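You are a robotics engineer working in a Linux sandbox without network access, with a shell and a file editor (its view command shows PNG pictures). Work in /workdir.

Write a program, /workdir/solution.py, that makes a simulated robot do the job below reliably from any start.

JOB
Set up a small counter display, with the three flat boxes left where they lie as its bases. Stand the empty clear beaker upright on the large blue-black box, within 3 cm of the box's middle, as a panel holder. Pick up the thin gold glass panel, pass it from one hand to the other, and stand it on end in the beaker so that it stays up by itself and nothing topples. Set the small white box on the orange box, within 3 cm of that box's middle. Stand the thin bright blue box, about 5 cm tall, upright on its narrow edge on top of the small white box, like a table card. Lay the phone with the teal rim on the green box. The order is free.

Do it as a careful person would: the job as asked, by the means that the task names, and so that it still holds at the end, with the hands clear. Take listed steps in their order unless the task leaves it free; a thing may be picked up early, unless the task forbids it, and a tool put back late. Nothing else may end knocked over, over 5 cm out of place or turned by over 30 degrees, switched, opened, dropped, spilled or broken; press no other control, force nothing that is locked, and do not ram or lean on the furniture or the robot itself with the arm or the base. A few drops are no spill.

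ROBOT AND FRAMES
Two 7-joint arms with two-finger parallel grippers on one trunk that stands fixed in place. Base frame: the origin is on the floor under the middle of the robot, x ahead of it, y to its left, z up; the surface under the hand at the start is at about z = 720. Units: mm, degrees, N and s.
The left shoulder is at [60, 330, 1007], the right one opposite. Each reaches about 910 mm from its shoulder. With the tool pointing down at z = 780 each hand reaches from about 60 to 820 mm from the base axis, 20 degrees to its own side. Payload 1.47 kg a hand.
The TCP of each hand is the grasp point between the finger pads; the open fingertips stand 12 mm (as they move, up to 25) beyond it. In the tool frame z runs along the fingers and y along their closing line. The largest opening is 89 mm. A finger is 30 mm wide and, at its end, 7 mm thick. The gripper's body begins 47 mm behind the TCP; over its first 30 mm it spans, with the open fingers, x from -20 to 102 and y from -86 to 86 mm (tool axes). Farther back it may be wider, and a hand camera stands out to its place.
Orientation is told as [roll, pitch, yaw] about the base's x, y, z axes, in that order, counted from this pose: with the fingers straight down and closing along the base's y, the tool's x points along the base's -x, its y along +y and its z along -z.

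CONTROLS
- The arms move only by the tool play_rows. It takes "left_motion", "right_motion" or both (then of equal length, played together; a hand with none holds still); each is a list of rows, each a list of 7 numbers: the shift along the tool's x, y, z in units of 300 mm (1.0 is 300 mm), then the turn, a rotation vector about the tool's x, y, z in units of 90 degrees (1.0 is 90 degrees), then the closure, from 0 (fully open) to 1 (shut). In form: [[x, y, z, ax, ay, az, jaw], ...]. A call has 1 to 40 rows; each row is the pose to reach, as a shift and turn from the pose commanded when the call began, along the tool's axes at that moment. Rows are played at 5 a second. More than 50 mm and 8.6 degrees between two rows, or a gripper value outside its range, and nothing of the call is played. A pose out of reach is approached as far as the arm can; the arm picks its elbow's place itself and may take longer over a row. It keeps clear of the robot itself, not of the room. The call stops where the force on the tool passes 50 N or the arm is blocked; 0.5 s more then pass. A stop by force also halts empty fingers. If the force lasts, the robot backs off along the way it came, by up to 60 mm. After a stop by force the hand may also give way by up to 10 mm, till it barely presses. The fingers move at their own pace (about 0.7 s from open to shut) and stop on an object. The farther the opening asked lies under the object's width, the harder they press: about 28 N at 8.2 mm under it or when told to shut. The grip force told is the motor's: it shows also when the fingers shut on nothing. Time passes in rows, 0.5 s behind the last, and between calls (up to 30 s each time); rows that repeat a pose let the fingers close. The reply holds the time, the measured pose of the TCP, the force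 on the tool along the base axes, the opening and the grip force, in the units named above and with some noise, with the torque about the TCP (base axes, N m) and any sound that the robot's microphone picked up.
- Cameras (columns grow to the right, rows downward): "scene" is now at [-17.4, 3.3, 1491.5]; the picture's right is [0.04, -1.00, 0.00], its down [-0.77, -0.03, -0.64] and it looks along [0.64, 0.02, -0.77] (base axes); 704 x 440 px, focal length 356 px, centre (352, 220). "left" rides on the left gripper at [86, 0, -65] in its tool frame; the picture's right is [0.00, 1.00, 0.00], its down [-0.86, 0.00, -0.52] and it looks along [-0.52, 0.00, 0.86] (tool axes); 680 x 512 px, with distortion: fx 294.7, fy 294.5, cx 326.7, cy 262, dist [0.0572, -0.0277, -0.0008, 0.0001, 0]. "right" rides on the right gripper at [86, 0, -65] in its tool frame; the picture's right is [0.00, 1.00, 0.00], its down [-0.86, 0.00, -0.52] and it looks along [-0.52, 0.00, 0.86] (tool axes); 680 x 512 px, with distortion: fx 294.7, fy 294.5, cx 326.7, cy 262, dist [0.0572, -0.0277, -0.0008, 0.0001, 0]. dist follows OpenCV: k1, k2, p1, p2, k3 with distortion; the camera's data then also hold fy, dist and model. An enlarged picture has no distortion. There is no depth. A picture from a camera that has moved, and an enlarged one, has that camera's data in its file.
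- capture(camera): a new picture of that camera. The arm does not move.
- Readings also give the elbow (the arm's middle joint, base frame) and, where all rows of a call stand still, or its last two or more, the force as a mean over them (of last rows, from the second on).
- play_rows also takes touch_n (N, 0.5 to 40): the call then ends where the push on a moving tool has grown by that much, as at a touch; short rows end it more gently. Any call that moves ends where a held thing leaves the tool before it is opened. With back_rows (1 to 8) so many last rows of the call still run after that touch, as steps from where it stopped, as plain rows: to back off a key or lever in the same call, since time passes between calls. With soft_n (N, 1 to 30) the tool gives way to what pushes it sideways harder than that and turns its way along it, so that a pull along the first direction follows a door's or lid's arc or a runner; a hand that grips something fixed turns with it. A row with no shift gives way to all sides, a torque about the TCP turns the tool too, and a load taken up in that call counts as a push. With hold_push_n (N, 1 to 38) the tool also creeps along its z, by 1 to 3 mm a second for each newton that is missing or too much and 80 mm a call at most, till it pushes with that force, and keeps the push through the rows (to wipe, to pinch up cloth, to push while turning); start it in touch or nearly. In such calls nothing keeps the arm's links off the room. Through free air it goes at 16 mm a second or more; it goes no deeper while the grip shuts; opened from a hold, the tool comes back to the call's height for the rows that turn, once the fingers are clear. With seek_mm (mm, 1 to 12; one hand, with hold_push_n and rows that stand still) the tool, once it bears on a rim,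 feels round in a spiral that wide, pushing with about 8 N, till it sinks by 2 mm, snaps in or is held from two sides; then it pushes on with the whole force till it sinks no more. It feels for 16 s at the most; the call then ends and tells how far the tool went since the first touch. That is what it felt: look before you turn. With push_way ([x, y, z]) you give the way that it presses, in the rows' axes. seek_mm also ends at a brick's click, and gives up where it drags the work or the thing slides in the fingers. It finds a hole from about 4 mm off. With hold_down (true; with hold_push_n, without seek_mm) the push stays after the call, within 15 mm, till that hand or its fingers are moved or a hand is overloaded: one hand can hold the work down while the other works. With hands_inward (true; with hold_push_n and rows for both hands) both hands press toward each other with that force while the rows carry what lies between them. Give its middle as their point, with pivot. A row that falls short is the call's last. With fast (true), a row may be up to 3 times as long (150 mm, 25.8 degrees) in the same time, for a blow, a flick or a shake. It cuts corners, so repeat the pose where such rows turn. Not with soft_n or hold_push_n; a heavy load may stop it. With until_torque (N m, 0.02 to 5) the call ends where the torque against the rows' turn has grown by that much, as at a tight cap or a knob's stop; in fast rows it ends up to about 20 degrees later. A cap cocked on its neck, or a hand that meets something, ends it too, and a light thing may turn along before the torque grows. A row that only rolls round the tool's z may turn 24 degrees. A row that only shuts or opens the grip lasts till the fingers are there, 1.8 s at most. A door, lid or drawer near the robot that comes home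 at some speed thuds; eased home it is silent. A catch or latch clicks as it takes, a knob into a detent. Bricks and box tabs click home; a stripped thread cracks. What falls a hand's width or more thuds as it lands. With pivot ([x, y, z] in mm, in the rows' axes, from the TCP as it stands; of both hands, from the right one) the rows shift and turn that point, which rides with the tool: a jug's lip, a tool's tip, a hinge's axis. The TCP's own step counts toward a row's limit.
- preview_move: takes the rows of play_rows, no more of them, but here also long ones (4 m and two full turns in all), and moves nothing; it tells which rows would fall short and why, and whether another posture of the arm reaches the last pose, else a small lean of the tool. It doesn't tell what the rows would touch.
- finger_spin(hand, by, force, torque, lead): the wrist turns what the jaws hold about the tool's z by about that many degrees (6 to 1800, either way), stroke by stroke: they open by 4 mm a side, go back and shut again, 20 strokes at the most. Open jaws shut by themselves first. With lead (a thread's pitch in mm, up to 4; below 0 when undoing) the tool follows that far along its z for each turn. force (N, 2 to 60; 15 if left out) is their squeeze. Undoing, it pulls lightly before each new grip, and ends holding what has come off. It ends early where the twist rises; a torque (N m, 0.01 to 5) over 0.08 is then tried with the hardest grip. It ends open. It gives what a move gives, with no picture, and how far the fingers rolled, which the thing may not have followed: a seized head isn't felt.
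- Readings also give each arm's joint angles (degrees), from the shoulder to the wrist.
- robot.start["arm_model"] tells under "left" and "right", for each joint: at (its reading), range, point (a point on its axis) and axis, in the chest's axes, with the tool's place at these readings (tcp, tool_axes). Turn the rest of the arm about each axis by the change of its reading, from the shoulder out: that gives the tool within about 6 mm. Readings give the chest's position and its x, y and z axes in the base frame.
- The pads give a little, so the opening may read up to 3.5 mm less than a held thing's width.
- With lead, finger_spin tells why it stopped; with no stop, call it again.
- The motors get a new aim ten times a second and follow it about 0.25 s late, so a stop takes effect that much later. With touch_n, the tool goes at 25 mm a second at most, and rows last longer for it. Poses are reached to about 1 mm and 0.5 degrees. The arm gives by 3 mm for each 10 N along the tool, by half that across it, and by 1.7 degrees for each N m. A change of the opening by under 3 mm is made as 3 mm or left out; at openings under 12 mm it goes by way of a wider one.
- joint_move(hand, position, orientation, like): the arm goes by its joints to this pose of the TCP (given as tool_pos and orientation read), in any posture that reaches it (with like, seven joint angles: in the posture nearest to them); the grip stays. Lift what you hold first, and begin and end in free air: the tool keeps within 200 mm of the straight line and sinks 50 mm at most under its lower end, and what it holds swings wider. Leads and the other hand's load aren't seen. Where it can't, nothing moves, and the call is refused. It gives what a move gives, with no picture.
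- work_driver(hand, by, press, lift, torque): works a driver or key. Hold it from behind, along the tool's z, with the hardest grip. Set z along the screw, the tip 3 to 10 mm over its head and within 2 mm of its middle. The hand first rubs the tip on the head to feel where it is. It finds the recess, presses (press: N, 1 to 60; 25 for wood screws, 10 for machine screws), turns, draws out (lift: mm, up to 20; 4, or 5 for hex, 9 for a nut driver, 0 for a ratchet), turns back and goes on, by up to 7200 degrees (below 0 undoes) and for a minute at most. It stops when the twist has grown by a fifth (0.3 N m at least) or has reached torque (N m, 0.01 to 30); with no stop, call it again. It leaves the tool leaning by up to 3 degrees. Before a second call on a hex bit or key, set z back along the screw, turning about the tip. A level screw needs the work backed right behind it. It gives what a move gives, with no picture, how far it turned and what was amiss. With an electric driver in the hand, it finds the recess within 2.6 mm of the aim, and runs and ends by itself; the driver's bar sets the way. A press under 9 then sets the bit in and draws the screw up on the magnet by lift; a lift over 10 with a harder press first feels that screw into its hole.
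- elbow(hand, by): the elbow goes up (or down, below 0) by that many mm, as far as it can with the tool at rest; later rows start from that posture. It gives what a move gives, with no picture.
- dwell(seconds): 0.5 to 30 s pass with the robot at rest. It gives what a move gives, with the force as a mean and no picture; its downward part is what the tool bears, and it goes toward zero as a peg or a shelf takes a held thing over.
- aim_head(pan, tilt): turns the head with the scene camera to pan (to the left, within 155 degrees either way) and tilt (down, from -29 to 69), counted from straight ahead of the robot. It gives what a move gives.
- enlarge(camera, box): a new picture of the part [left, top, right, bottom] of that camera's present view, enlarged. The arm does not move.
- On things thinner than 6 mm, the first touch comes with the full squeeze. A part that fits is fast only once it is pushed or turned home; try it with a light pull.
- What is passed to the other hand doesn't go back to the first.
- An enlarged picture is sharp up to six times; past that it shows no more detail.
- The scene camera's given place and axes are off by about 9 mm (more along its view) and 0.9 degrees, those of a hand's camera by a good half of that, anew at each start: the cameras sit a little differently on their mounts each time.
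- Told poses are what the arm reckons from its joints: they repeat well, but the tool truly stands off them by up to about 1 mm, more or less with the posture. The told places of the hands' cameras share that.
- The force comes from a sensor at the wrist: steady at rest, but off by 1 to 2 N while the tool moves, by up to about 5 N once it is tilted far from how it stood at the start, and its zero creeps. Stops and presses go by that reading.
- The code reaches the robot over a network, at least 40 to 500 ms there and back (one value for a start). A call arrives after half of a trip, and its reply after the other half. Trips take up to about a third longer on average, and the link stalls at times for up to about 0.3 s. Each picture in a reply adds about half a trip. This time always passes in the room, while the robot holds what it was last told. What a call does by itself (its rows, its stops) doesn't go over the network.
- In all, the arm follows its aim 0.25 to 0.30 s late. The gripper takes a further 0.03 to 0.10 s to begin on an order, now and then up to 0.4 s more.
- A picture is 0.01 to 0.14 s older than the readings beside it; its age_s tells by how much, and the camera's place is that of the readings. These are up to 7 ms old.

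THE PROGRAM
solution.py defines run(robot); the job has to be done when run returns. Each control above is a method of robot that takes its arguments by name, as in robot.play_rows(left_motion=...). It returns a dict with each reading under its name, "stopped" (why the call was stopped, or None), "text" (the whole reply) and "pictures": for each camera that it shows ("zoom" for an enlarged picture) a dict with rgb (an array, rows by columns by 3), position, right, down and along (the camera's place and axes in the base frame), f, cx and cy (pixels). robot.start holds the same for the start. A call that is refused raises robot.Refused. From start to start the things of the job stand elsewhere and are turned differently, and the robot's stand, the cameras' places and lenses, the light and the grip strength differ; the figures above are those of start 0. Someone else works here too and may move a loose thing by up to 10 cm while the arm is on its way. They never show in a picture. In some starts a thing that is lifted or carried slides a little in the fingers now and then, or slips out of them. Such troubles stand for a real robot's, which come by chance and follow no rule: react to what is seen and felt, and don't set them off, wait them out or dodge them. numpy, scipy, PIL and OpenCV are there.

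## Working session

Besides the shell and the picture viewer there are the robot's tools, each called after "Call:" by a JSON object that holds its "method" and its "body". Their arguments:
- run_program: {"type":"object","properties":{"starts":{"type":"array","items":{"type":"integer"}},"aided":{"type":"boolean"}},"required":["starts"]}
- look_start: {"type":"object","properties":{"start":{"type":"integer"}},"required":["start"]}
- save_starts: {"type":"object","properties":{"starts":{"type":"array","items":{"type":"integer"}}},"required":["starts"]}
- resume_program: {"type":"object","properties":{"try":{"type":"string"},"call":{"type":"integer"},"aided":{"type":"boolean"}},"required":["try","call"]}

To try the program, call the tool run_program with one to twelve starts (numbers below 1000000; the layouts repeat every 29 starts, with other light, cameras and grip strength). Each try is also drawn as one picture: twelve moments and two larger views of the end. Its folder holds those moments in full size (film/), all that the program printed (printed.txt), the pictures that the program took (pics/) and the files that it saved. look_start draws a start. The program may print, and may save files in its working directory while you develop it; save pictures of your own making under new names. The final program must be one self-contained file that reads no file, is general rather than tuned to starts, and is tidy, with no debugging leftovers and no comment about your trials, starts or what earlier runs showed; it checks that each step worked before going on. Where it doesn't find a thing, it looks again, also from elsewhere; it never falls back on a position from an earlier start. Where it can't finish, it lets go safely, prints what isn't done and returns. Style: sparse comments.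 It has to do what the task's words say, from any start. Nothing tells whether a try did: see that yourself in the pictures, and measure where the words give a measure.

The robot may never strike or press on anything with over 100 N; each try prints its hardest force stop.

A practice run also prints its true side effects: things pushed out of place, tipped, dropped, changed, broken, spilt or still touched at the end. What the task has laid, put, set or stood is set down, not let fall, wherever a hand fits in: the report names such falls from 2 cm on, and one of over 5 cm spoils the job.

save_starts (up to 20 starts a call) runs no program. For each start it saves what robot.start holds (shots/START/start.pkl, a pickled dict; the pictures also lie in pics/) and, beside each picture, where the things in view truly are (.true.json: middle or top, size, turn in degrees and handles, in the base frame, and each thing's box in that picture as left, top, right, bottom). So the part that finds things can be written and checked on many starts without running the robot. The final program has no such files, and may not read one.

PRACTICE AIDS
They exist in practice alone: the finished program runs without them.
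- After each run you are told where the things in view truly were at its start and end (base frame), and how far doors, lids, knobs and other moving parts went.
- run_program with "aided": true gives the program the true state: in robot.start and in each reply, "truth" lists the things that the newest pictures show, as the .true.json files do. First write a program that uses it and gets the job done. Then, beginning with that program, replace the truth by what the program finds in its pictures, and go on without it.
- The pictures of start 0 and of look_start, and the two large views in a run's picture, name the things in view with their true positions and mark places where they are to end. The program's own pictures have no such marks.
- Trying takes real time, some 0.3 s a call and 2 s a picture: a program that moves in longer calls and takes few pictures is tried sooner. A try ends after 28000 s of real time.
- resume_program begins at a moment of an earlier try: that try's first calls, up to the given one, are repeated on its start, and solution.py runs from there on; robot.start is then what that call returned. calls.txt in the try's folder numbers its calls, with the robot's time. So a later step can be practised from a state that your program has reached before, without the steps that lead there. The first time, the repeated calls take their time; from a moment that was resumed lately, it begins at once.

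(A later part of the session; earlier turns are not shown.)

```bash
cd /workdir && cat src/f_job.py
```

```text
# ---------------------------------------------------------------- the job

LOOKOUTS = (((420, 130, 1010), 0, 0), ((560, 40, 980), 90, 12), ((640, 200, 980), 180, 20), ((520, 330, 1000), 270, 0))
LOOKOUT_SHIFTS = ((0, 0, 0), (-90, 110, 10))
SLIDES = {"phone": [(s, (s / 14) ** 2) for s in (0, -12, 12, -24, 24, -36, 36, -46, 46)],
          "panel": [(-42, 0), (42, 0), (-50, 0.5), (50, 0.5), (-57, 1.5), (57, 1.5)]}
LEEWAY = {"beaker": 20, "white box": 20, "blue box": 13, "phone": 28, "panel": 30}
MOUTH, SEAT = 37.0, 27.0  # the beaker's inner radius at the rim; the height at which its taper bears the panel
PITCH = 360 / BEAKER_FACETS
EASY, DETOUR = 12.0, 6.0
BOWS = (0, -0.12, 0.12, -0.25, 0.25, -0.4, 0.4)


class Job:
    def __init__(self, robot):
        self.robot, self.readings = robot, dict(robot.start)
        self.arms = {side: Arm(robot, self.readings, side) for side in ("left", "right")}
        self.eyes = Eyes(robot, self.arms)
        self.things, self.unseen = self.eyes.things, []
        self.panel_arms, self.passed, self.widest = list(self.arms.values())[::-1], False, 0.0

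    def other(self, arm):
        return self.arms["right" if arm.side == "left" else "left"]

    def loads(self):
        return [arm.load for arm in self.arms.values() if arm.load]

    def space(self, floor=TABLE, without=None):
        return Space([thing for thing in self.things.values() if thing.top > floor + 1
                      and thing.name != without and thing not in self.loads()], self.eyes.clutter)

    def done(self, name):
        thing, base = self.things.get(name), self.things.get(GOALS[name])
        if not thing or not base or thing in self.loads() or thing.offset_from(base) > LEEWAY[name]:
            return False
        if name == "panel":
            return abs(thing.pose[2, 1]) > 0.8 and base.foot - 10 < thing.foot < base.top - 20
        return thing.upright and abs(thing.foot - base.top) < 6

    # ------------------------------------------------------------ getting about

    def lowest_route(self, arm, goal, bow, space):
        """The lowest route on which the arm and its load keep clear, with less margin near a cramped end."""
        gap = max(arm.gap, arm.opening)
        points = np.vstack([finger_points(gap)] + ([apply(arm.in_hand, arm.load.skin)] if arm.load else []))

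        def margins(poses):
            swept = np.concatenate([arm.outline(poses, gap), apply(poses, points)], 1)
            return np.min([space.known.clearance(swept), space.clutter.clearance(swept) + 10, swept[..., 2].min(1) - TABLE], 0)

        first, last = np.maximum(margins(np.array([arm.pose, goal])) - 1, 12)
        for height in np.arange(min(arm.pose[2, 3], goal[2, 3]), 1200, 20):
            legs = arm.route(goal, height, bow)
            growth = 4 * np.arange(len(legs[1]))
            if (margins(legs[1]) > np.minimum(first + growth, last + growth[::-1]).clip(0, 26)).all():
                break
        return legs

    def hazard(self, arm, poses, space):
        """Grows with how high the load is carried and with how much of the way is not over bare table."""
        load = apply(poses @ arm.in_hand, arm.load.skin)
        bare = (self.eyes.bare > 0) & (space.known.maps[-1] == 0)
        falls = (load[..., 2].min(1) - TABLE) / 100 * (1.3 - bare[cells(load)].mean(1))
        return np.sum(falls + 2 * np.isinf(arm.strain(poses)))

    def travel(self, arm, goal):
        space = self.space()
        routes = [self.lowest_route(arm, goal, bow, space) for bow in (BOWS if arm.load else (0,))]
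        legs = min(routes, key=lambda legs: self.hazard(arm, legs[1], space)) if arm.load else routes[0]
        arm.move([*np.vstack(legs)[1:-1], goal])
        arm.raise_elbow()

    def park(self, arm):
        goal = shift(360, arm.sign * 500, 1050) @ turn(z=arm.sign * 270) @ DOWN
        if not arm.load:
            arm.opening = OPEN
        if apart(arm.pose, goal)[0] > 20:
            self.travel(arm, goal)
        arm.unwind()

    def stand_back(self):
        """Takes the hands up and away from the things, with what they still hold."""
        for arm in self.arms.values():
            if arm.load and not arm.holds():
                del self.things[arm.load.name]
                arm.load = None
            if arm.pose[2, 3] < 970:
                if not arm.load:
                    arm.set_opening(arm.gap + 20, 2)
                arm.rise(HOVER)

    # ------------------------------------------------------------ looking

    def sweep(self, offset):
        """Pictures of the table from all sides, by the hands that are free."""
        views = []
        for arm in self.arms.values():
            self.park(self.other(arm))
            for position, yaw, lean in [] if arm.load else LOOKOUTS[::1 if arm.posture(arm.pose)[1] < 0 else -1]:
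                x, y, z = np.add(position, offset)
                self.travel(arm, shift(x, arm.sign * y, z) @ turn(y=-lean) @ turn(z=arm.sign * yaw) @ DOWN)
                views.append(self.eyes.look(arm.side))
            self.park(arm)
        return views + self.eyes.overview()

    def survey(self):
        self.readings.update(self.robot.aim_head(pan=0, tilt=50))
        views = []
        for offset in LOOKOUT_SHIFTS:
            views += self.sweep(offset)
            self.unseen = self.eyes.take_stock(views)
            if not self.unseen:
                break
        self.eyes.carve(views)

    def unconfirmed(self, names, views):
        """Follows the things in the views, the top ones first; one that is in place vouches for those under it."""
        missing, vouched = [], []
        for name in names:
            if name in vouched or name in self.things and self.eyes.track(self.things[name], views):
                vouched += [GOALS[name]] if name in GOALS and self.done(name) else []
            else:
                missing.append(name)
        return missing

    def review(self):
        for arm in sorted(self.arms.values(), key=lambda arm: arm.load is not None):
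            self.park(arm)
        names = [name for name in (*reversed(GOALS), *BASES) if self.things.get(name) not in self.loads()]
        self.unseen = self.unconfirmed(names, self.eyes.overview() + [self.eyes.look(side) for side in self.arms])
        for offset in LOOKOUT_SHIFTS:
            if self.unseen:
                views = self.sweep(offset)
                self.unseen = [name for name in self.unconfirmed(self.unseen, views) if not self.eyes.seek(name, views)]

    # ------------------------------------------------------------ planning

    def spots_on_base(self, thing):
        base, period = self.things[GOALS[thing.name]], 180 if thing.name == "phone" else 90
        centre = shift(*base.centre[:2], base.top + thing.size[2] / 2) @ turn(z=heading(base.pose[:3, 0]))
        turns = list(product(range(0, 360, 15), (0,) if thing.name in ROUND else (0, 180)))
        costs = [0 if thing.name in ROUND else min(yaw % period, -yaw % period) / 15 for yaw, _ in turns]
        poses = [centre @ turn(z=yaw) @ turn(x=flip) for yaw, flip in turns]
        return Spots(thing, poses, costs, self.space(base.top, thing.name), base.top)

    def spots_on_table(self, thing):
        """Bare places between the arms, where a thing can wait for another grip."""
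        rests = [Thing(thing.name, turn(x=tilt)) for tilt in ((0, -40, 40) if thing.name == "panel" else (0,))]
        poses = np.array([shift(x, y, TABLE + rest.height / 2) @ turn(z=yaw) @ rest.pose for x, y, yaw, rest
                          in product(range(360, 700, 25), range(-250, 200, 25), range(0, 360, 30), rests)])
        bare = self.eyes.bare[cells(apply(poses, thing.skin))].all(1)
        costs = np.where(bare, DETOUR + norm(poses[:, :2, 3] - (520, -100)) / 80, np.inf)
        return Spots(thing, poses, costs, self.space(TABLE, thing.name), TABLE)

    def seat(self, arm, in_hand, space):
        """The cost and the pose of the panel in the beaker, held like this and set across the beaker's widest."""
        beaker, end = self.things["beaker"], held_end(in_hand)
        centre = shift(*beaker.centre[:2], beaker.foot + SEAT + SIZES["panel"][1] / 2)
        poses = np.array([centre @ turn(z=self.widest + k * PITCH) @ turn(x=90 * end) for k in range(BEAKER_FACETS)])
        tools = poses @ inverse(in_hand)
        return by_cost(zip(reach_cost(arm, tools, 120) + space.hand_cost(arm, tools, OPEN), poses))

    def meeting(self, giver, in_hand, space):
        """The cost, the panel's pose and the other hand's hold on its free end for the handover."""
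        taker, end = self.other(giver), -held_end(in_hand)
        places = (OFFERS if giver.side == "right" else MIRROR @ OFFERS @ MIRROR @ turn(z=180)) @ turn(z=90 - 90 * end)
        gives = places @ inverse(in_hand)
        give_costs = giver.strain(gives) + (places[:, 2, 3] - 880) / 100 + 4 * (1 + gives[:, 2, 2])
        best = np.inf, None, None
        for lean, flip in product((0, -15, 15), (0, 180)):
            hold = frame((0, end * 63, 0), (0, -end, 0), UP) @ turn(z=flip) @ turn(y=lean) @ shift(z=27 - tip_length(71))
            takes, waits = places @ hold, places @ hold @ shift(z=-60)
            costs = give_costs + taker.strain(takes) + taker.strain(waits) + 4 * (1 + takes[:, 2, 2])
            costs += (lean / 15) ** 2 + self.seat(taker, inverse(hold), space)[0]

            def crowding(rows):
                return space.cost(apply(places[rows], self.things["panel"].skin)) + sum(
                    space.hand_cost(arm, poses[rows], OPEN) for arm, poses in ((giver, gives), (taker, takes), (taker, waits)))

            if costs.min() < best[0] and hands_apart(inverse(in_hand), hold) > 20:
                cost, row = settle(costs, crowding)
                best = by_cost([best, (cost, places[row], hold)])
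        return best

    def plan(self, thing):
        """The cheapest way to take the thing and to go on with it, as (cost, arm, grasp)."""
        targets = [] if thing.name == "panel" else [self.spots_on_base(thing), self.spots_on_table(thing)]

        def onward(arm, grasp):
            if targets:
                return min(spots.best(arm, grasp.in_hand, grasp.width)[0] for spots in targets)
            return (self.seat if self.passed else self.meeting)(arm, grasp.in_hand, space)[0]

        floor = thing.foot if thing.foot < TABLE + 60 else TABLE
        candidates, space = grasps(thing, floor, SLIDES.get(thing.name, [(0, 0)])), self.space(floor, thing.name)
        best, known = (np.inf, None, None), {}
        for arm in self.arms.values() if targets else self.panel_arms:
            for cost, grasp in rank_grasps(arm, candidates, space, floor):
                key = arm.side, grasp.in_hand.tobytes()
                if cost < best[0]:
                    known[key] = known[key] if key in known else onward(arm, grasp)
                    best = by_cost([best, (cost + known[key], arm, grasp)])
        return best

    def covered(self, thing):
        return any((footprint(thing, 12) & footprint(other)).any() for other in self.things.values() if other.foot > thing.top - 1)

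    def next_step(self):
        """The first thing that is easy to take now; a hard one waits till the others have made room."""
        step = None
        for name, base in GOALS.items():
            if name in self.things and not self.done(name) and (self.done(base) if base in GOALS else base in self.things):
                cost, arm, grasp = self.plan(self.things[name])
                step = (self.things[name], arm, grasp) if arm else step
                if cost < EASY and not self.covered(self.things[name]):
                    break
        return step

    # ------------------------------------------------------------ handling

    def approach(self, thing, arm, grasp):
        """Comes over the thing and looks at it from there. Returns the arm, the grasp and the pose for it."""
        for _ in range(4):
            planned = thing.pose
            for idle in self.arms.values():
                if idle is not arm or arm.twist() > 55:
                    self.park(idle)
            arm.opening = grasp.opening
            self.travel(arm, shift(z=HOVER) @ grasp.pose)
            if not self.eyes.track(thing, [self.eyes.look(arm.side)]):
                raise Trouble(f"the {thing.name} is not where it was")
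            distance, angle = apart(planned, thing.pose)
            if distance < 8 and angle < 6:
                return arm, grasp, thing.pose @ inverse(planned) @ grasp.pose
            _, arm, grasp = self.plan(thing)
            if not arm:
                break
        raise Trouble(f"no way to take the {thing.name}")

    def square_up(self, arm, thing, pose):
        """Turns a thing that is gripped askew to the pose, where it lies, and grips it anew."""
        start, opening = arm.pose, arm.opening
        arm.follow([pose @ inverse(thing.pose) @ start], 0.4)
        arm.set_opening(OPEN, 2)
        thing.pose = pose
        arm.move([start], 0.6)
        arm.set_opening(opening, 4)

    def pick_up(self, thing, arm, grasp):
        arm, grasp, goal = self.approach(thing, arm, grasp)
        arm.move([shift(z=GRIP_DEPTH[thing.name] + 12) @ goal])
        if arm.feel([goal], 5):
            raise Trouble(f"a finger met something on its way around the {thing.name}")
        if grasp.on_floor:
            advance = (tip_length(grasp.width) - tip_length(arm.gap)) * abs(goal[2, 2])
            arm.feel([shift(z=-advance - 5) @ goal], 1.5, 3)
            arm.move([shift(z=arm.pose[2, 3] + advance + 1 - goal[2, 3]) @ goal])
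        arm.set_opening(grasp.width - SQUEEZE, 4)
        if arm.holds() and arm.gap > grasp.width + 0.6 and apart(thing.pose, goal @ grasp.in_hand)[1] > 2:
            self.square_up(arm, thing, goal @ grasp.in_hand)
        if not arm.holds() or not -5.5 < arm.gap - grasp.width < (5 if thing.name == "white box" else 2):
            raise Trouble(f"the grip on the {thing.name} failed")
        arm.load, arm.in_hand = thing, grasp.in_hand
        if thing.name == "panel":
            self.panel_arms = [arm]
        arm.rise(50, 0.4)

    def gauge(self, arm):
        """Grips the standing beaker at four headings; the openings tell across which it is widest."""
        start, centre, gaps = arm.pose, arm.load.centre, [arm.gap]
        way = -arm.sign * np.sign(arm.posture(start)[1])
        arm.load = None
        for k in (1, 2, 3):
            arm.set_opening(OPEN)
            arm.call([about(centre, turn(z=way * k * PITCH / 4)) @ start])
            arm.set_opening(gaps[0] - SQUEEZE, 2)
            gaps.append(arm.gap)
        if np.ptp(gaps) > 4:
            raise Trouble("the beaker does not stand between the fingers")
        self.widest = heading(start[:3, 1]) + way * heading((gaps[0] - gaps[2], gaps[1] - gaps[3])) / BEAKER_FACETS

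    def lower(self, arm, goal):
        """Brings the load down until it is borne; one that hangs askew is pressed level. Tells whether it has landed."""
        touched = arm.feel([shift(z=5) @ goal], 4) or arm.feel([shift(z=-8) @ goal], 1.2)
        if arm.pose[2, 3] > goal[2, 3] + 6:
            arm.feel([shift(z=-3) @ goal], 2, 9)
        return touched and arm.pose[2, 3] < goal[2, 3] + 30

    def let_go(self, arm, pose):
        thing = arm.load
        if thing.name == "beaker":
            self.gauge(arm)
        arm.load, thing.pose = None, pose
        arm.set_opening(arm.gap + 20, 3)
        arm.rise(HOVER)

    def set_down(self, arm):
        thing, base = arm.load, self.things[GOALS[arm.load.name]]
        for _ in range(3):
            targets, planned = (self.spots_on_base(thing), self.spots_on_table(thing)), base.pose
            cost, pose = by_cost(spots.best(arm, arm.in_hand, arm.gap) for spots in targets)
            if not np.isfinite(cost):
                raise Trouble(f"no place for the {thing.name}")
            self.travel(arm, shift(z=40) @ pose @ inverse(arm.in_hand))
            self.eyes.track(base, [self.eyes.look(arm.side)])
            if apart(planned, base.pose)[0] < 12:
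                base.pose = planned
                break
        if not self.lower(arm, pose @ inverse(arm.in_hand)):
            raise Trouble(f"the {thing.name} did not land where it should")
        self.let_go(arm, pose)
        if thing.name != "beaker" and not self.eyes.track(thing, [self.eyes.look(arm.side)]):
            raise Trouble(f"the {thing.name} did not stay where it was set")

    def pass_panel(self, giver):
        taker, panel = self.other(giver), giver.load
        for _ in range(3):
            cost, place, hold = self.meeting(giver, giver.in_hand, self.space())
            if not np.isfinite(cost):
                raise Trouble("no way to pass the panel")
            self.park(taker)
            self.travel(giver, place @ inverse(giver.in_hand))
            self.travel(taker, place @ hold @ shift(z=-60))
            self.eyes.refit(giver, [self.eyes.close_up(panel.centre, 350)] + [self.eyes.look(side) for side in self.arms])
            if apart(place, panel.pose)[1] < 10:
                break
        goal = panel.pose @ hold
        taker.move([goal @ shift(z=-40)])
        if not taker.feel([goal], 5):
            taker.set_opening(panel.size[0] - SQUEEZE, 4)
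        if not taker.holds():
            taker.set_opening(OPEN)
            taker.move([goal @ shift(z=-60)])
            raise Trouble("the other hand missed the panel")
        giver.load, taker.load, taker.in_hand = None, panel, inverse(hold)
        self.panel_arms, self.passed = [taker], True
        giver.set_opening(OPEN, 2)
        giver.move([giver.pose @ shift(z=-70)])
        self.park(giver)

    def way_in(self, arm, seat):
        """One corner of the panel dips in and runs against the wall, so that the other clears the rim."""
        beaker = self.things["beaker"]
        side = seat[:3, 0] * np.sign(seat[:3, 0] @ (arm.shoulder - beaker.centre))
        upright = shift(*(MOUTH - arm.load.size[0] / 2) * side + (beaker.height - SEAT - 9) * UP) @ seat
        tilted = about(beaker.centre + beaker.height / 2 * UP + MOUTH * side, turn(*13 * np.cross(UP, side))) @ upright
        stages = ((tilted, -9, 18), (tilted, -9, 0), (tilted, 2.5, 0), (upright, 2.5, -2), (seat, 0, 65))
        return [shift(*over * side + up * UP) @ pose @ inverse(arm.in_hand) for pose, over, up in stages]

    def aim_panel(self, arm):
        """Hangs the panel over the beaker and measures both. Returns the pose in which it is to stand."""
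        panel, beaker = arm.load, self.things["beaker"]
        for _ in range(3):
            cost, seat = self.seat(arm, arm.in_hand, self.space())
            if not np.isfinite(cost):
                raise Trouble("no way to bring the panel to the beaker")
            self.travel(arm, shift(z=115) @ seat @ inverse(arm.in_hand))
            views = [self.eyes.look(arm.side), self.eyes.close_up(panel.centre - 60 * UP, 450)]
            self.eyes.refit(arm, views)
            self.eyes.track(beaker, views)
            if panel.offset_from(beaker) < 6:
                break
        return shift(*beaker.centre[:2] - seat[:2, 3]) @ seat

    def stand_panel(self, arm):
        panel = arm.load
        for _ in range(4):
            seat = self.aim_panel(arm)
            start, *path = self.way_in(arm, seat)
            arm.move([start], 0.5)
            if not arm.feel(path, 4):
                break
            arm.rise(45)
        else:
            raise Trouble("the panel does not clear the beaker's rim")
        for twist in (0, 2, -1, 1):
            pose = about(seat[:3, 3], turn(z=twist * PITCH / 4)) @ seat
            goal = pose @ inverse(arm.in_hand)
            path = [shift(z=8) @ arm.pose, shift(z=arm.pose[2, 3] + 8 - goal[2, 3]) @ goal] if twist else []
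            if not (arm.feel(path + [shift(z=8) @ goal], 4) or arm.feel([shift(z=-30) @ goal], 1.2)):
                arm.rise(150)
                raise Trouble("the beaker is not under the panel")
            if arm.pose[2, 3] < goal[2, 3] + 18:
                break
        self.let_go(arm, panel.pose)
        if not self.eyes.track(panel, [self.eyes.look(arm.side), self.eyes.close_up(panel.centre, 450)]):
            raise Trouble("the panel did not stay where it was set")

    def advance(self):
        """Does the next piece of the job; tells whether there was one."""
        arm = next((arm for arm in self.arms.values() if arm.load), None)
        if not arm:
            step = self.next_step()
            if not step:
                return False
            self.pick_up(*step)
        elif arm.load.name != "panel":
            self.set_down(arm)
        else:
            (self.stand_panel if self.passed else self.pass_panel)(arm)
        return True

    def give_up(self):
        """Lays down what a hand still holds."""
        self.stand_back()
        for arm in self.arms.values():
            if arm.load:
                cost, pose = self.spots_on_table(arm.load).best(arm, arm.in_hand, arm.gap)
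                if np.isfinite(cost):
                    self.travel(arm, shift(z=40) @ pose @ inverse(arm.in_hand))
                    self.lower(arm, pose @ inverse(arm.in_hand))
                    self.let_go(arm, pose)
            self.park(arm)

    def attempt(self, action):
        try:
            return action()
        except (Trouble, self.robot.Refused) as trouble:
            print("Setback:", trouble)

    def round(self):
        """Looks the table over and does what is left; tells whether nothing was."""
        self.stand_back()
        self.review() if self.things else self.survey()
        return not sum(1 for _ in takewhile(lambda _: self.advance(), range(24)))

    def run(self):
        if not any(self.attempt(self.round) for _ in range(10)):
            self.attempt(self.give_up)
        for name, base in GOALS.items():
            if not self.done(name):
                print(f"Not done: the {name} is not in its place at the {base}.")
            elif name in self.unseen:
                print(f"Not confirmed: the {name} was set down but is not seen there.")


def run(robot):
    Job(robot).run()
```

```bash
cd /workdir && cat src/d_view.py src/e_eyes.py
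```

```text
# ---------------------------------------------------------------- pictures

WOOD = np.array([198, 175, 115], np.float32)


def ramp(x, a, b):
    return np.clip((x - a) / (b - a), 0, 1)


def band(x, a, b, soft):
    return ramp(x, a - soft, a) * ramp(x, b + soft, b)


def dimmed_wood(r, b, g):
    """Clear glass shows as wood that is darker than the wood around it."""
    wood = LOOKS["wood"](r, b, g)
    total, weight = (cv2.blur(cv2.blur(image, (111, 111)), (111, 111)) for image in (wood * (r + g), wood))
    return 0.4 * (1 - wood) * ramp(g, -1, -0.7) + wood * ramp(total / (weight + 1e-3) - r - g, -0.04, 0.12)


# How much a pixel looks like a thing, from log(red / green), log(blue / green) and log(green / wood's green).
LOOKS = {
    "wood": lambda r, b, g: band(r, 0.03, 0.22, 0.04) * band(b, -0.7, -0.24, 0.08) * ramp(g, -1.0, -0.7),
    "dark box": lambda r, b, g: ramp(g, -0.3, -0.7) * band(b, -0.2, 0.4, 0.15) * band(r, -0.25, 0.12, 0.1),
    "orange box": lambda r, b, g: ramp(r, 0.22, 0.36) * ramp(b + 0.8 * r, 0.1, -0.1),
    "green box": lambda r, b, g: ramp(r, -0.05, -0.25) * ramp(b - 0.5 * r, 0.05, -0.08),
    "blue box": lambda r, b, g: ramp(b, 0.3, 0.7) * ramp(r, -0.6, -0.35),
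    "white box": lambda r, b, g: band(b, -0.06, 0.14, 0.16) * band(r, -0.08, 0.08, 0.08) * ramp(g, -0.5, -0.15),
    "teal": lambda r, b, g: ramp(r, -0.08, -0.22) * band(b - 0.2 * r, -0.2, 0.1, 0.1),
    "phone": lambda r, b, g: np.maximum(ramp(g, -0.2, -0.7) * ramp(b, -0.35, -0.2), LOOKS["teal"](r, b, g)),
    "panel": lambda r, b, g: band(b, -0.29, -0.15, 0.1) * band(r, 0.05, 0.17, 0.04) * ramp(g, -0.9, -0.6),
    "beaker": dimmed_wood,
}


def sample(image, pixels):
    pixels = pixels.astype(np.float32)
    return cv2.remap(image, pixels[..., 0], pixels[..., 1], cv2.INTER_LINEAR)


class View:
    """A picture, white-balanced on the wood. The mount, shared per camera, corrects its told place."""

    def __init__(self, picture, mount, hands, things):
        self.told, self.mount = frame(picture["position"], picture["along"], picture["right"]), mount
        self.K = np.array([[picture["f"], 0, picture["cx"] - 0.5],
                           [0, picture.get("fy", picture["f"]), picture["cy"] - 0.5], [0, 0, 1]])
        rgb, valid = picture["rgb"].astype(np.float32), np.ones(picture["rgb"].shape[:2], np.float32)
        if picture.get("dist") is not None:
            rgb, valid = (cv2.undistort(image, self.K, np.array(picture["dist"], float)) for image in (rgb, valid))
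        self.rgb, self.valid = cv2.GaussianBlur(rgb, (0, 0), 0.6) + 3, valid > 0.99
        r, b, g = self.tones()
        wood = (r > 0) & (r < 0.3) & (b < -0.25) & (b > -0.8) & (g > -1) & ~self.cover(things)
        if wood.mean() > 0.03:
            self.rgb *= WOOD / np.median(self.rgb[wood], 0)
        self.hands, self.looks = hands, {}

    def tones(self):
        red, green, blue = cv2.split(np.log(self.rgb))
        return red - green, blue - green, green - np.log(WOOD[1])

    def look(self, name):
        if name not in self.looks:
            printed = self.look("white box") / 2 if name in BASES else 0
            self.looks[name] = np.maximum(LOOKS[name](*self.tones()), printed).astype(np.float32)
        return self.looks[name]

    @property
    def pose(self):
        return self.told @ shift(*self.mount[:3]) @ turn(*self.mount[3:])

    def project(self, points):
        local = apply(inverse(self.pose), points) @ self.K.T
        return local[..., :2] / np.maximum(local[..., 2:], 5), local[..., 2]

    def shows(self, points):
        pixels, depth = self.project(points)
        return depth.min() > 15 and (pixels.max(0) > 0).all() and (pixels.min(0) < self.valid.shape[::-1]).all()

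    def cover(self, solids, margin=0):
        """The pixels that these convex solids cover."""
        mask = np.zeros(self.valid.shape, np.uint8)
        for points in solids:
            pixels, depth = self.project(points)
            if depth.max() > 10:
                outline = cv2.convexHull(np.round(pixels[depth > 10].clip(-2e4, 2e4)).astype(np.int32))
                cv2.fillConvexPoly(mask, outline, 1)
                if margin:
                    cv2.polylines(mask, [outline], True, 1, 2 * margin)
        return mask > 0

    def clear(self, solids=()):
        return (self.valid & ~self.cover(self.hands, 6) & ~self.cover(solids, 2)).astype(np.float32)

    def on_plane(self, image, z):
        """The image as it falls on the map's cells at a height."""
        H = self.K @ inverse(self.pose)[:3] @ [[0, CELL, CORNER[0]], [CELL, 0, CORNER[1]], [0, 0, z], [0, 0, 1]]
        ahead = H[2, 0] * np.arange(GRID[1]) + H[2, 1] * np.arange(GRID[0])[:, None] + H[2, 2] > 20
        return cv2.warpPerspective(image, H, GRID[::-1], flags=cv2.INTER_LINEAR | cv2.WARP_INVERSE_MAP) * ahead


class Sighting:
    """Where a thing's outline is found in a view, within a radius (mm) of where it is expected."""
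    INNER, OUTER = np.s_[:, 2:-14], np.s_[:, 14:-2]

    def __init__(self, view, thing, radius, clear):
        self.view, self.thing = view, thing
        self.points, self.normals = self.outline()
        pixels, depth = view.project(apply(thing.pose, self.points))
        zoom = view.K[0, 0] / depth.mean()
        pitch = 0.5 * max(1, zoom * (1.1 if thing.name == "beaker" else 0.6))
        count = int(max(radius * zoom / pitch, 8))
        steps = np.arange(-count - 8, count + 9) * pitch
        strip = pixels[:, None] + steps[:, None] * self.normals[:, None]
        contrast, response, visible = (self.glass_edges if thing.name == "beaker" else self.edges)(strip)
        clear = sample(clear, strip) > 0.99
        visible, steps = visible & clear[self.INNER] & clear[self.OUTER], steps[8:-8]
        best = np.argmax(response * visible * (1 - 0.5 * (steps / steps[-1]) ** 2), 1)
        rows = np.arange(len(best))
        near = np.clip(best[:, None] + np.arange(-3, 4), 0, len(steps) - 1)
        peak = contrast[rows[:, None], near] ** 4 + 1e-9
        self.targets = pixels + (np.sum(steps[near] * peak, 1) / peak.sum(1))[:, None] * self.normals
        self.visible, self.tolerance = visible[:, count], 1 + 0.8 * zoom
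        self.weights = ramp((response * visible)[rows, best], 3, 10) * self.visible

    def outline(self):
        """Evenly spread points of the thing on its silhouette, with their outward normals in the picture."""
        corners = self.thing.visible_corners()
        pixels = self.view.project(apply(self.thing.pose, corners))[0]
        ring = cv2.convexHull(pixels.astype(np.float32), returnPoints=False).ravel()
        sides = pixels[np.roll(ring, -1)] - pixels[ring]
        marks = np.concatenate([[0], np.cumsum(norm(sides))])
        at = np.linspace(0, marks[-1], int(np.clip(marks[-1] / 4, 24, 120)), endpoint=False) + 1e-3
        k = np.clip(np.searchsorted(marks, at) - 1, 0, len(ring) - 1)
        t = ((at - marks[k]) / (marks[k + 1] - marks[k]))[:, None]
        return corners[ring[k]] * (1 - t) + corners[np.roll(ring, -1)[k]] * t, unit(sides[k][:, ::-1] * [1, -1])

    def edges(self, strip):
        colour = sample(self.view.rgb, strip) * ([1.4, 0.4, 0.4] if self.thing.name == "phone" else 1)
        contrast = norm(cv2.blur(colour[:, 10:-6] - colour[:, 6:-10], (1, 3)))
        like = cv2.blur(sample(self.view.look(self.thing.name), strip), (5, 3))
        return contrast, contrast * np.maximum(0.15 + like[self.INNER] - like[self.OUTER], 0), True

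    def glass_edges(self, strip):
        """Glass darkens the wood behind it and hazes the dark box; its foot has no sharp edge."""
        red = sample(self.view.rgb, strip)[..., 0]
        wood, dark = (cv2.erode(sample(self.view.look(name), strip), np.ones((1, 11)))[:, 8:-8] > level
                      for name, level in (("wood", 0.2), ("dark box", 0.6)))
        step = np.clip(red[:, 10:-6] - red[:, 6:-10], -25, 25) * (1.0 * wood - 1.5 * dark)
        contrast = 1.2 * np.maximum(cv2.blur(step, (1, 7)), 0)
        return contrast, contrast, (wood | dark) & (self.points[:, 2:] > BEAKER_PROFILE[0][1] + 1)

    def misfit(self):
        return dot(self.view.project(apply(self.thing.pose, self.points))[0] - self.targets, self.normals)

    def matched(self):
        """How many points of the outline lie on an edge of the right colour."""
        matched = self.weights * (abs(self.misfit()) < self.tolerance)
        if self.thing.name != "phone":
            return matched.sum()
        rim = sample(self.view.look("teal"), self.targets[:, None] - np.arange(4)[:, None] * self.normals[:, None])
        return matched.sum() * (0.3 + 0.7 * ramp(matched @ rim.max(1) / (matched.sum() + 1), 0.03, 0.25))

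    def slopes(self):
        """How the misfit grows as the thing (base axes) and the camera (own axes) shift and turn."""
        pose, world = self.view.pose, apply(self.thing.pose, self.points)
        local = apply(inverse(pose), world)
        slope = np.c_[self.normals, -dot(self.normals, local[:, :2]) / local[:, 2]] * self.view.K[0, 0] / local[:, 2:]
        outer = slope @ pose[:3, :3].T
        twist = np.cross(world - self.thing.centre, outer)
        if self.thing.name in ROUND:
            twist = across(twist, self.thing.pose[:3, 2])
        return np.c_[outer, np.radians(twist)], -np.c_[slope, np.radians(np.cross(local, slope))]


# Rows are the ways in which a thing may differ from its expected pose, each by its likely amount.
SLIDING = 10 * np.eye(6)[[0, 1, 5]]
LEVEL = 10 * np.eye(6)[[0, 1, 2, 5]]
MOUNT_ERROR = np.array([6, 6, 8, 0.7, 0.7, 0.7])


def adjust(sightings, things, freedom, moved, mounts, scale):
    """Moves the things, within their freedom, and the mounts so that the outlines meet their targets."""
    count = len(freedom)
    stiffness = np.concatenate([np.ones(len(moved))] + [MOUNT_ERROR ** -2] * len(mounts))
    for _ in range(4):
        H, pull = np.diag(stiffness), -stiffness * np.concatenate([moved, *mounts])
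        for s in sightings:
            misfit, (of_thing, of_camera) = s.misfit(), s.slopes()
            J = np.hstack([of_thing @ freedom.T * (thing is s.thing) for thing in things] +
                          [of_camera * (mount is s.view.mount) for mount in mounts])
            weights = s.weights / (1 + (misfit / scale / s.tolerance) ** 2) / s.tolerance ** 2
            H, pull = H + J.T * weights @ J, pull - J.T * weights @ misfit
        step = np.linalg.solve(H, pull)
        moved += step[:len(moved)]
        for thing, v in zip(things, step[:len(moved)].reshape(-1, count) @ freedom):
            thing.pose = shift(*v[:3]) @ about(thing.centre, turn(*v[3:])) @ thing.pose
        for mount, v in zip(mounts, step[len(moved):].reshape(-1, 6)):
            mount += v


# ---------------------------------------------------------------- finding things

LEVELS = TABLE + np.array([0, 8, 16, 28, 40, 55, 70, 90, 110, 135, 160, 190, 220, 260])
REACHABLE = np.hypot(MAP_X, MAP_Y) < 980
FLAT = np.eye(4)
NUDGES = ((16, 0), (-16, 0), (0, 16), (0, -16))


def template(shape, yaw, hollow):
    """A filter that answers to this flat shape, or to its border alone, against its surroundings."""
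    size = int(abs(shape).max() * 1.5 / CELL) + 5
    inside = np.zeros((2 * size + 1,) * 2, np.uint8)
    outline = (shape @ turn(z=yaw)[:2, :2].T / CELL + size)[:, ::-1]
    cv2.fillConvexPoly(inside, cv2.convexHull(np.round(outline * 16).astype(np.int32)), 1, shift=4)
    ring = cv2.dilate(inside, disc(3 if hollow else 4)) - cv2.dilate(inside, disc(0 if hollow else 1))
    inside -= hollow * cv2.erode(inside, disc(3))
    return (inside / inside.sum() - ring / ring.sum()).astype(np.float32)


class Eyes:
    def __init__(self, robot, arms):
        self.robot, self.arms, self.things = robot, arms, {}
        self.mounts = {camera: np.zeros(6) for camera in ("scene", *arms)}
        self.free = np.zeros((len(LEVELS), *GRID), bool)
        self.clutter, self.bare, self.scene = np.zeros(GRID), np.zeros(GRID, np.uint8), None

    def look(self, camera, box=None):
        reply = self.robot.capture(camera=camera) if box is None else self.robot.enlarge(camera=camera, box=box)
        hands = [solid for arm in self.arms.values() for solid in arm.solids()]
        return View(next(iter(reply["pictures"].values())), self.mounts[camera], hands,
                    [thing.solid() for thing in self.things.values()])

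    def close_up(self, point, span):
        """The scene camera's enlarged view of a stretch of that many mm around a point."""
        self.scene = self.scene or self.look("scene")
        (pixel,), (depth,) = self.scene.project(np.array([point], float))
        limit = np.array(self.scene.valid.shape[::-1])
        size = limit * np.clip(span * self.scene.K[0, 0] / depth / limit[0], 1 / 6, 1)
        corner = np.clip(pixel - size / 2, 0, limit - size)
        return self.look("scene", [int(v) for v in (*corner, *corner + size)])

    def overview(self):
        return [self.close_up((580, y, TABLE), 850) for y in (230, -230)]

    def unblocked(self, view, thing):
        """The pixels in which nothing known stands before the thing."""
        return view.clear([other.solid() for other in self.things.values()
                           if other.name not in (thing.name, "beaker") and other.centre[2] > thing.top])

    def fit(self, things, views, radii, freedom=SLIDING, mounts=()):
        """Draws the things' outlines onto the views' edges. Returns the share of them that is seen there."""
        pairs = [(view, thing, self.unblocked(view, thing)) for view in views for thing in things if view.shows(thing.solid())]
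        moved = np.zeros(len(things) * len(freedom))
        for radius in radii:
            sightings = [Sighting(view, thing, radius, clear) for view, thing, clear in pairs if view.shows(thing.solid())]
            adjust(sightings, things, freedom, moved, mounts, max(radius / 4, 0.6))
        visible = sum(s.visible.sum() for s in sightings)
        return sum(s.matched() for s in sightings) / max([visible, 1] + [0.4 * len(s.visible) for s in sightings])

    def guesses(self, name, views, rests=(FLAT,), floors=((TABLE, True),)):
        """Poses at which the views, laid over each other in level planes, have the thing's colour and size."""
        found = []
        for rest, (floor, area) in product(rests, floors):
            model = Thing(name, rest)
            model.pose = shift(z=floor + model.height / 2) @ rest
            shape = apply(model.pose, model.visible_corners())
            tube = name == "beaker" and model.upright
            tall = model.upright and model.height > 40
            levels = np.linspace(floor + model.height / 8, model.top, 4) if tall else [shape[:, 2].mean()]
            total, weight = np.zeros(GRID, np.float32), np.full(GRID, 0.3 * len(levels), np.float32)
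            for view in views:
                clear = self.unblocked(view, model)
                total += sum(view.on_plane(cv2.blur((view.look(name) - 0.5) * clear, (3, 3)), z) for z in levels)
                weight += sum(view.on_plane(clear, z) for z in levels)
            yaws = [0] if tube else range(0, 180, 12)
            scores = np.array([cv2.filter2D(total / weight, -1, template(shape[:, :2], yaw, name == "beaker")) for yaw in yaws])
            best = scores.max(0) * (area & REACHABLE)
            for i, j in np.argwhere((best == cv2.dilate(best, np.ones((11, 11)))) & (best > (0.06 if tube else 0.12))):
                pose = shift(MAP_X[i, j], MAP_Y[i, j]) @ turn(z=yaws[scores[:, i, j].argmax()]) @ model.pose
                found.append((best[i, j], pose))
        return sorted(found, key=lambda guess: -guess[0])[:8 * len(rests)]

    def find(self, name, views, rests=(FLAT,), floors=((TABLE, True),), freedom=SLIDING):
        """Looks for the thing, also where it was last known. Notes its pose and tells whether it was found."""
        known = self.things.get(name)
        guesses = self.guesses(name, views, rests, floors)
        guesses += [(likeness, shift(*nudge) @ pose) for likeness, pose in guesses[:2] for nudge in NUDGES]
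        if name == "white box":
            guesses += [(likeness, about(pose[:3, 3], turn(z=90)) @ pose) for likeness, pose in guesses[:4]]
        ranked = []
        for likeness, pose in guesses + ([(1.1, known.pose)] if known else []):
            thing = Thing(name, pose)
            unmoved = known is not None and pose is known.pose
            share = self.fit([thing], views, (8, 5, 3) if unmoved else (14, 6, 3), freedom)
            share -= 0.15 * (not unmoved and self.clutter[cells(thing.centre)] > 0)
            if share > (0.5 if unmoved else 0.68) - 0.1 * (name == "beaker"):
                ranked.append((share + likeness / 3, thing))
        if ranked:
            best = max(ranked, key=lambda pair: pair[0])[1]
            self.things.setdefault(name, best).pose = best.pose
        return bool(ranked)

    def track(self, thing, views):
        """Looks for the thing, resting as it did, within the distance that someone may have moved it."""
        near = np.hypot(MAP_X - thing.centre[0], MAP_Y - thing.centre[1]) < 130
        return self.find(thing.name, views, [shift(*-thing.centre) @ thing.pose], [(thing.foot, near)])

    def seek(self, name, views):
        """Looks for a thing that may have fallen anywhere and onto any side."""
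        held = [arm.load for arm in self.arms.values()]
        floors = [(TABLE, True)] + [(t.top, footprint(t, 8)) for t in self.things.values()
                                    if t.name not in (name, "beaker", "panel", "blue box") and t not in held]
        rests = [FLAT, turn(x=90), turn(y=90)][:{"white box": 3, "blue box": 3, "beaker": 2}.get(name, 1)]
        return self.find(name, views, rests, floors)

    def refit(self, arm, views):
        """Measures how the load lies in the hand, where it may slide and swing between the pads."""
        tool, axes, best = arm.pose, arm.pose[:3, :3].T, (0.5, arm.load.pose)
        for swing, sunk in product((0, -8, 8, -16, 16, -26, 26, -38, 38, -52, 52), (0, 10)):
            thing = Thing(arm.load.name, shift(z=-sunk) @ tool @ turn(y=swing) @ arm.in_hand)
            freedom = np.block([[axes, 0 * axes], [np.radians(np.cross(axes, thing.centre - tool[:3, 3])), axes]])
            share = self.fit([thing], views, (12, 7, 3, 3), freedom * np.c_[[4, 0.5, 4, 2, 4, 2]])
            best = max(best, (share - abs(swing) / 400, thing.pose), key=lambda pair: pair[0])
        arm.load.pose, arm.in_hand = best[1], inverse(tool) @ best[1]

    def take_stock(self, views):
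        """Finds all things and, from them, the cameras' true places. Returns the names of those not found."""
        def calibrate(radii):
            boxes = [thing for name, thing in self.things.items() if name.endswith("box")]
            self.fit(boxes, views, radii, mounts=list(self.mounts.values()))

        self.things.clear()
        for name in (*BASES, "blue box"):
            for _, pose in self.guesses(name, views)[:1]:
                self.things[name] = Thing(name, pose)
        calibrate((22, 10, 4))
        self.things.clear()
        if self.find("panel", views, floors=[(z, True) for z in TABLE + np.arange(0, 130, 20)], freedom=LEVEL):
            (x, y, _), height = self.things["panel"].centre, max(self.things["panel"].foot - TABLE, 0)
            self.things["stand"] = Thing("stand", shift(x, y, TABLE + height / 2), (*SIZES["stand"][:2], height))
        for name in (*BASES, "blue box", "white box", "phone", "beaker"):
            self.find(name, views)
        calibrate((4, 3))
        return [name for name in (*BASES, *GOALS) if name not in self.things]

    def carve(self, views):
        """Maps the clutter: wherever wood or a known thing's top is seen, the space before it is free."""
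        things = self.things.values()
        for view in views:
            clear = view.clear()
            wood = (cv2.medianBlur(view.look("wood"), 5) > 0.5) & ~view.cover([thing.solid() for thing in things], 2)
            for free, z in zip(self.free, LEVELS):
                seen = wood | view.cover([thing.solid() for thing in things if thing.top < z], 2)
                free |= view.on_plane(seen * clear, z) > 0.9
        for thing in things:
            self.free[0] |= footprint(thing, 8) & (thing.foot < TABLE + 5)
        self.bare = cv2.morphologyEx(self.free[0].astype(np.uint8), cv2.MORPH_CLOSE, disc(2))
        table = np.zeros(GRID, np.uint8)
        cv2.fillConvexPoly(table, cv2.convexHull(cv2.findNonZero(cv2.erode(self.bare, disc(3)))), 1)
        heights = np.where(self.free.any(0), LEVELS[self.free.argmax(0)], LEVELS[-1]) * ~self.free[0] * table
        self.clutter = cv2.morphologyEx(heights.astype(np.float32), cv2.MORPH_OPEN, np.ones((3, 3)))
```

```bash
cd /workdir && cat src/z_dev.py fake.py t_top.py brief.sh
```

```text
# ================================================================ development logging only
import pickle, time, traceback
DBG = open('dbg.txt', 'w')
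LOG = []
JOB = []
def print(*a):
    DBG.write((f"[{JOB[0].readings['t']:.0f}] " if JOB else '') + ' '.join(map(str, a)) + '\n'); DBG.flush()
TRUE = {"screen box": "dark box", "back cover box": "orange box", "battery box": "green box", "wipes box": "white box",
        "blue flux box": "blue box", "teal phone": "phone", "gold glass back": "panel", "clear water beaker": "beaker"}
TRUTH = {}
STACK = []
def note_truth(truth):
    for t in truth or []:
        key = (t.get("centre"), t.get("yaw"), t.get("tilt"))
        name = TRUE.get(t["name"], t["name"])
        if name in TRUTH and TRUTH[name] != key and (np.abs(np.subtract(TRUTH[name][0], key[0])).max() > 1.5 or TRUTH[name][1:] != key[1:]):
            print("      truth", name, key, t.get("foot_top_z"))
        TRUTH[name] = key
def show(thing):
    tilt = np.degrees(np.arccos(min(abs(thing.pose[2, 2]), 1)))
    out = f"{thing.name} {thing.centre.round(1).tolist()} yaw {heading(thing.pose[:3, 0]):.0f} tilt {tilt:.0f}"
    return out + (f" ERR {(thing.centre - TRUTH[thing.name][0]).round(1).tolist()}" if thing.name in TRUTH else "")
def state(arm):
    span, roll, bend = arm.posture(arm.pose)
    return (f"{arm.side} {arm.read('tool_pos')} {arm.read('orientation')} gap {arm.gap} grip {arm.read('gripper_force')} F {arm.read('contact_force')} "
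            f"span {span:.0f} J {np.round(arm.read('joint angles')).astype(int).tolist()} {(arm.readings['stopped'] or '')[:70]}")
class Spy:
    def __init__(self, robot):
        self.robot, self.start, self.Refused, self.count = robot, robot.start, robot.Refused, 0
    def __getattr__(self, name):
        def call(**k):
            self.count += 1
            reply = getattr(self.robot, name)(**k)
            if name in ("capture", "enlarge"):
                picture = dict(list(reply["pictures"].values())[0]); picture["rgb"] = cv2.imencode(".png", picture["rgb"])[1]
                job = JOB[0]
                LOG.append(dict(camera=k["camera"], tag="/".join(STACK), picture=picture, truth=reply.get("truth"), box=k.get("box"), call=self.count,
                                readings={k: v for k, v in job.readings.items() if k not in ("pictures", "text", "truth")},
                                things={n: (t.pose.copy(), t.size.copy()) for n, t in job.things.items()},
                                mounts={n: m.copy() for n, m in job.eyes.mounts.items()},
                                loads={s: (a.load.name, a.in_hand) for s, a in job.arms.items() if a.load}))
                note_truth(reply.get("truth"))
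            elif name != "play_rows":
                print("   ", name, k.get("hand", ""), reply.get("stopped") or "")
            for line in (reply.get("text") or "").splitlines():
                if "sound" in line.lower() or "heard" in line.lower(): print("    SOUND", line[:150])
            return reply
        return call
def traced(cls, name, before=None, after=None):
    inner = getattr(cls, name)
    def outer(self, *a, **k):
        STACK.append(name); t0 = time.process_time()
        if before: print(" " * len(STACK) + f"> {name} (call {JOB[0].robot.count} pic {len(LOG)})", before(self, *a, **k))
        try:
            result = inner(self, *a, **k)
            if after: print(" " * len(STACK) + f"< {name}", after(self, result, *a, **k), f"cpu {time.process_time() - t0:.1f}" * (time.process_time() - t0 > 1.5))
            return result
        except Trouble as trouble:
            if not hasattr(trouble, "told"):
                trouble.told = True
                for arm in JOB[0].arms.values(): print("    !!", state(arm))
            raise
        finally:
            STACK.pop()
    setattr(cls, name, outer)
for _n in ("survey", "review", "sweep", "give_up"): traced(Job, _n, lambda s, *a: "", lambda s, r, *a: s.unseen)
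for _n in ("set_down", "pass_panel", "stand_panel"): traced(Job, _n, lambda s, arm: arm.load.name + " " + arm.side)
traced(Job, "pick_up", lambda s, t, arm, g: f"{t.name} {arm.side} own {g.cost:.1f} lean {np.degrees(np.arccos(-g.pose[2, 2])):.0f}")
traced(Job, "plan", None, lambda s, r, t: f"{t.name} cost {r[0]:.1f} {r[1].side if r[1] else None}")
traced(Job, "gauge", None, lambda s, r, arm: f"widest {s.widest % PITCH:.1f}")
traced(Job, "lower", None, lambda s, r, arm, goal: f"{r} above goal {arm.pose[2, 3] - goal[2, 3]:.1f}")
traced(Job, "aim_panel", None, lambda s, r, arm: f"seat {r[:3, 3].round(1)}")
traced(Job, "let_go", lambda s, arm, pose: show(arm.load))
traced(Job, "travel", None, lambda s, r, arm, goal: state(arm))
traced(Arm, "feel", None, lambda s, r, *a: f"{r} {state(s)}")
traced(Arm, "set_opening", None, lambda s, r, *a: f"{s.side} {s.opening:.0f} gap {s.gap} grip {s.read('gripper_force')} F {s.read('contact_force')}")
traced(Eyes, "take_stock", None, lambda s, r, v: "\n      ".join([str(r)] + [show(t) for t in s.things.values()] + [str({k: m.round(1).tolist() for k, m in s.mounts.items()})]))
traced(Eyes, "track", None, lambda s, r, t, v: f"{r} {show(t)} share {getattr(s, 'share', None)}")
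traced(Eyes, "seek", None, lambda s, r, n, v: f"{r} {show(s.things[n]) if n in s.things else n}")
traced(Eyes, "refit", None, lambda s, r, arm, v: f"{show(arm.load)} share {getattr(s, 'share', None)} in hand {arm.in_hand[:3, 3].round(1)} {Rotation.from_matrix(arm.in_hand[:3, :3]).as_euler('xyz', degrees=True).round(1)}")
_fit = Eyes.fit
def fit(self, things, *a, **k):
    share = _fit(self, things, *a, **k)
    self.share = (getattr(self, "share", []) if STACK[-1:] != ["refit"] else [])[-3:] + [round(float(share), 2)]
    return share
Eyes.fit = fit
def run(robot):
    job = Job(Spy(robot)); JOB[:] = [job]
    note_truth(robot.start.get("truth"))
    try:
        dev_run(job)
    except Exception:
        print(traceback.format_exc())
    finally:
        print("END", job.robot.count, "calls")
        pickle.dump(LOG, open("log.pkl", "wb"))
def dev_run(job):
    job.run()
"""Kinematic dry run with true poses: python3 fake.py [-v] starts..."""
import pickle,json,glob,sys,time,builtins
import numpy as np
src=''.join(open(f'src/{f}.py').read() for f in ('a_geom','b_arm','c_plan','d_view','e_eyes','f_job'))
exec(src)
TRUE = {"screen box": "dark box", "back cover box": "orange box", "battery box": "green box", "wipes box": "white box",
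        "blue flux box": "blue box", "teal phone": "phone", "gold glass back": "panel", "clear water beaker": "beaker"}
class Fake:
    class Refused(Exception): pass
    def __init__(s,n):
        s.start=pickle.load(open(f'shots/{n}/start.pkl','rb')); s.d={}
        for f in glob.glob(f'shots/{n}/pics/*.true.json'):
            for t in json.load(open(f))['things']: s.d[t['name']]=t
        s.st=dict(s.start); s.arms={h:Arm(None,s.st,h) for h in ('left','right')}
    def aim_head(s,**k): return {}
    elbow=joint_move=aim_head
    def play_rows(s,left_motion=None,right_motion=None,touch_n=None):
        h='left' if left_motion else 'right'; rows=left_motion or right_motion; a=s.arms[h]; T0=a.pose; prev=T0
        assert len(rows)<=40
        s.st['stopped']=None; load=s.job.arms[h].load
        for r in rows:
            T=T0@shift(*np.array(r[:3])*300)@turn(*np.array(r[3:6])*90); d,an=apart(prev,T); assert d<=50 and an<=8.6,(d,an); prev=T
            sp,roll,bend=a.posture(T)
            if sp>640 or abs(roll)>172 or bend<12: print('  !! limit',h,np.round(T[:3,3]),sp,roll,bend)
            if touch_n and load and s.floor is not None and T[2,3]<s.floor: s.st['stopped']='as much as was asked'; break
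        s.st[h+'_tool_pos']=T[:3,3].round(1).tolist(); s.st[h+'_orientation']=Rotation.from_matrix((T@DOWN)[:3,:3]).as_euler('xyz',degrees=True).round(1).tolist()
        s.st[h+'_joint angles']=[-a.sign*heading(T[:3,3]-a.shoulder)]+[0]*5+[round(float(roll))]; s.st[h+'_finger_gap']=round(min(88.7,(1-r[6])*88.7+9),1); s.st[h+'_gripper_force']=20
        s.st['t']+=len(rows)*.2+.6
        return dict(s.st)
def take_stock(E,views):
    for k,t in E.robot.d.items():
        if k in TRUE:
            name=TRUE[k]; p=shift(*t['centre'])@turn(z=t['yaw']-(90 if name=='panel' else 0)); p[2,3]=816 if name=='panel' else 720+SIZES[name][2]/2
            E.things[name]=Thing(name,p)
    c=E.things['panel'].centre; E.things['stand']=Thing('stand',shift(c[0],c[1],767.5),(74,74,95))
    E.clutter[cells(np.array([c[0] + 110, 0]))[0]:, cells(np.array([0, c[1] + 440]))[1]:] = 880
    E.bare=(MAP_X>c[0]-400)&(MAP_X<c[0])
    E.robot.change(E.things)
    return []
Eyes.take_stock=take_stock; Eyes.look=lambda *a:None; Eyes.close_up=lambda *a:None; Eyes.carve=Eyes.refit=lambda *a:None; Eyes.track=lambda *a:True
def wrap(name,before):
    inner=getattr(Job,name)
    def outer(s,*a): before(s,*a); return inner(s,*a)
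    setattr(Job,name,outer)
def floor(s,z): s.robot.floor=z
wrap('lower',lambda s,arm,goal:floor(s,goal[2,3]))
wrap('way_in',lambda s,arm,seat:floor(s,(seat@inverse(arm.in_hand))[2,3]))
wrap('let_go',lambda s,arm,pose:OUT.append(f"-> {pose[:3,3].round().astype(int).tolist()}"*(not abs(pose[2,3]-720-arm.load.size[2]/2)>1)))
wrap('pick_up',lambda s,t,arm,g:OUT.append(f"| {t.name[:5]} {arm.side[0]} {s.costs[t.name]:.1f} ({g.cost:.1f})"))
_plan=Job.plan
def plan(s,t):
    r=_plan(s,t); s.costs[t.name]=r[0]
    if r[0]>EASY: OUT.append(f"[{t.name[:5]} {r[0]:.0f}]")
    return r
Job.plan=plan
def dry(n,change=lambda things:None):
    global OUT
    t=time.time(); OUT=[]; f=Fake(n); f.floor=None; f.change=change; f.job=Job(f); f.job.costs={}; f.job.run(); print(n,*OUT,f"t {f.st['t']:.0f} cpu {time.time()-t:.0f}",flush=True)
if __name__=='__main__':
    cv2.setNumThreads(1)
    for n in map(int,sys.argv[1:]): dry(n)
from fake import *
import fake
cv2.setNumThreads(1)
def toppled(name,rest,rng,spot=None):
    def change(things):
        t=things[name]; goal=things[GOALS[name] if name!='blue box' else 'orange box'] if name!='panel' else things['dark box']; others=[o for o in things.values() if o is not t]
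        for _ in range(200):
            xy=t.centre[:2]+rng.uniform(0,.8)*(goal.centre[:2]-t.centre[:2])+rng.normal(0,30,2)
            n=Thing(name,turn(z=rng.uniform(0,360))@rest); n.pose=shift(*xy,TABLE+n.height/2)@n.pose
            if not any((footprint(n,4)&footprint(o)).any() for o in others): break
        t.pose=n.pose; print('  at',xy.round(),end=' ')
    return change
if __name__=='__main__':
    name,rest=sys.argv[1],eval(sys.argv[2])
    for n in map(int,sys.argv[3:]): dry(n,toppled(name,rest,np.random.default_rng(n)))
#!/bin/bash
# brief.sh 015
for r in runs/$1_*; do echo "== $r lower: $(grep 'above goal' $r/dbg.txt | awk '{print $NF}' | tr '\n' ' ') grip $(grep -m1 -o 'gap 7[0-9.]* grip [1-9][0-9.]*' $r/dbg.txt | awk '{print $NF}')"; grep -E "Setback|Not |SOUND|Traceback|< seek|< review \['|< take_stock \['|< sweep \['" $r/dbg.txt | cut -c1-170; done
```

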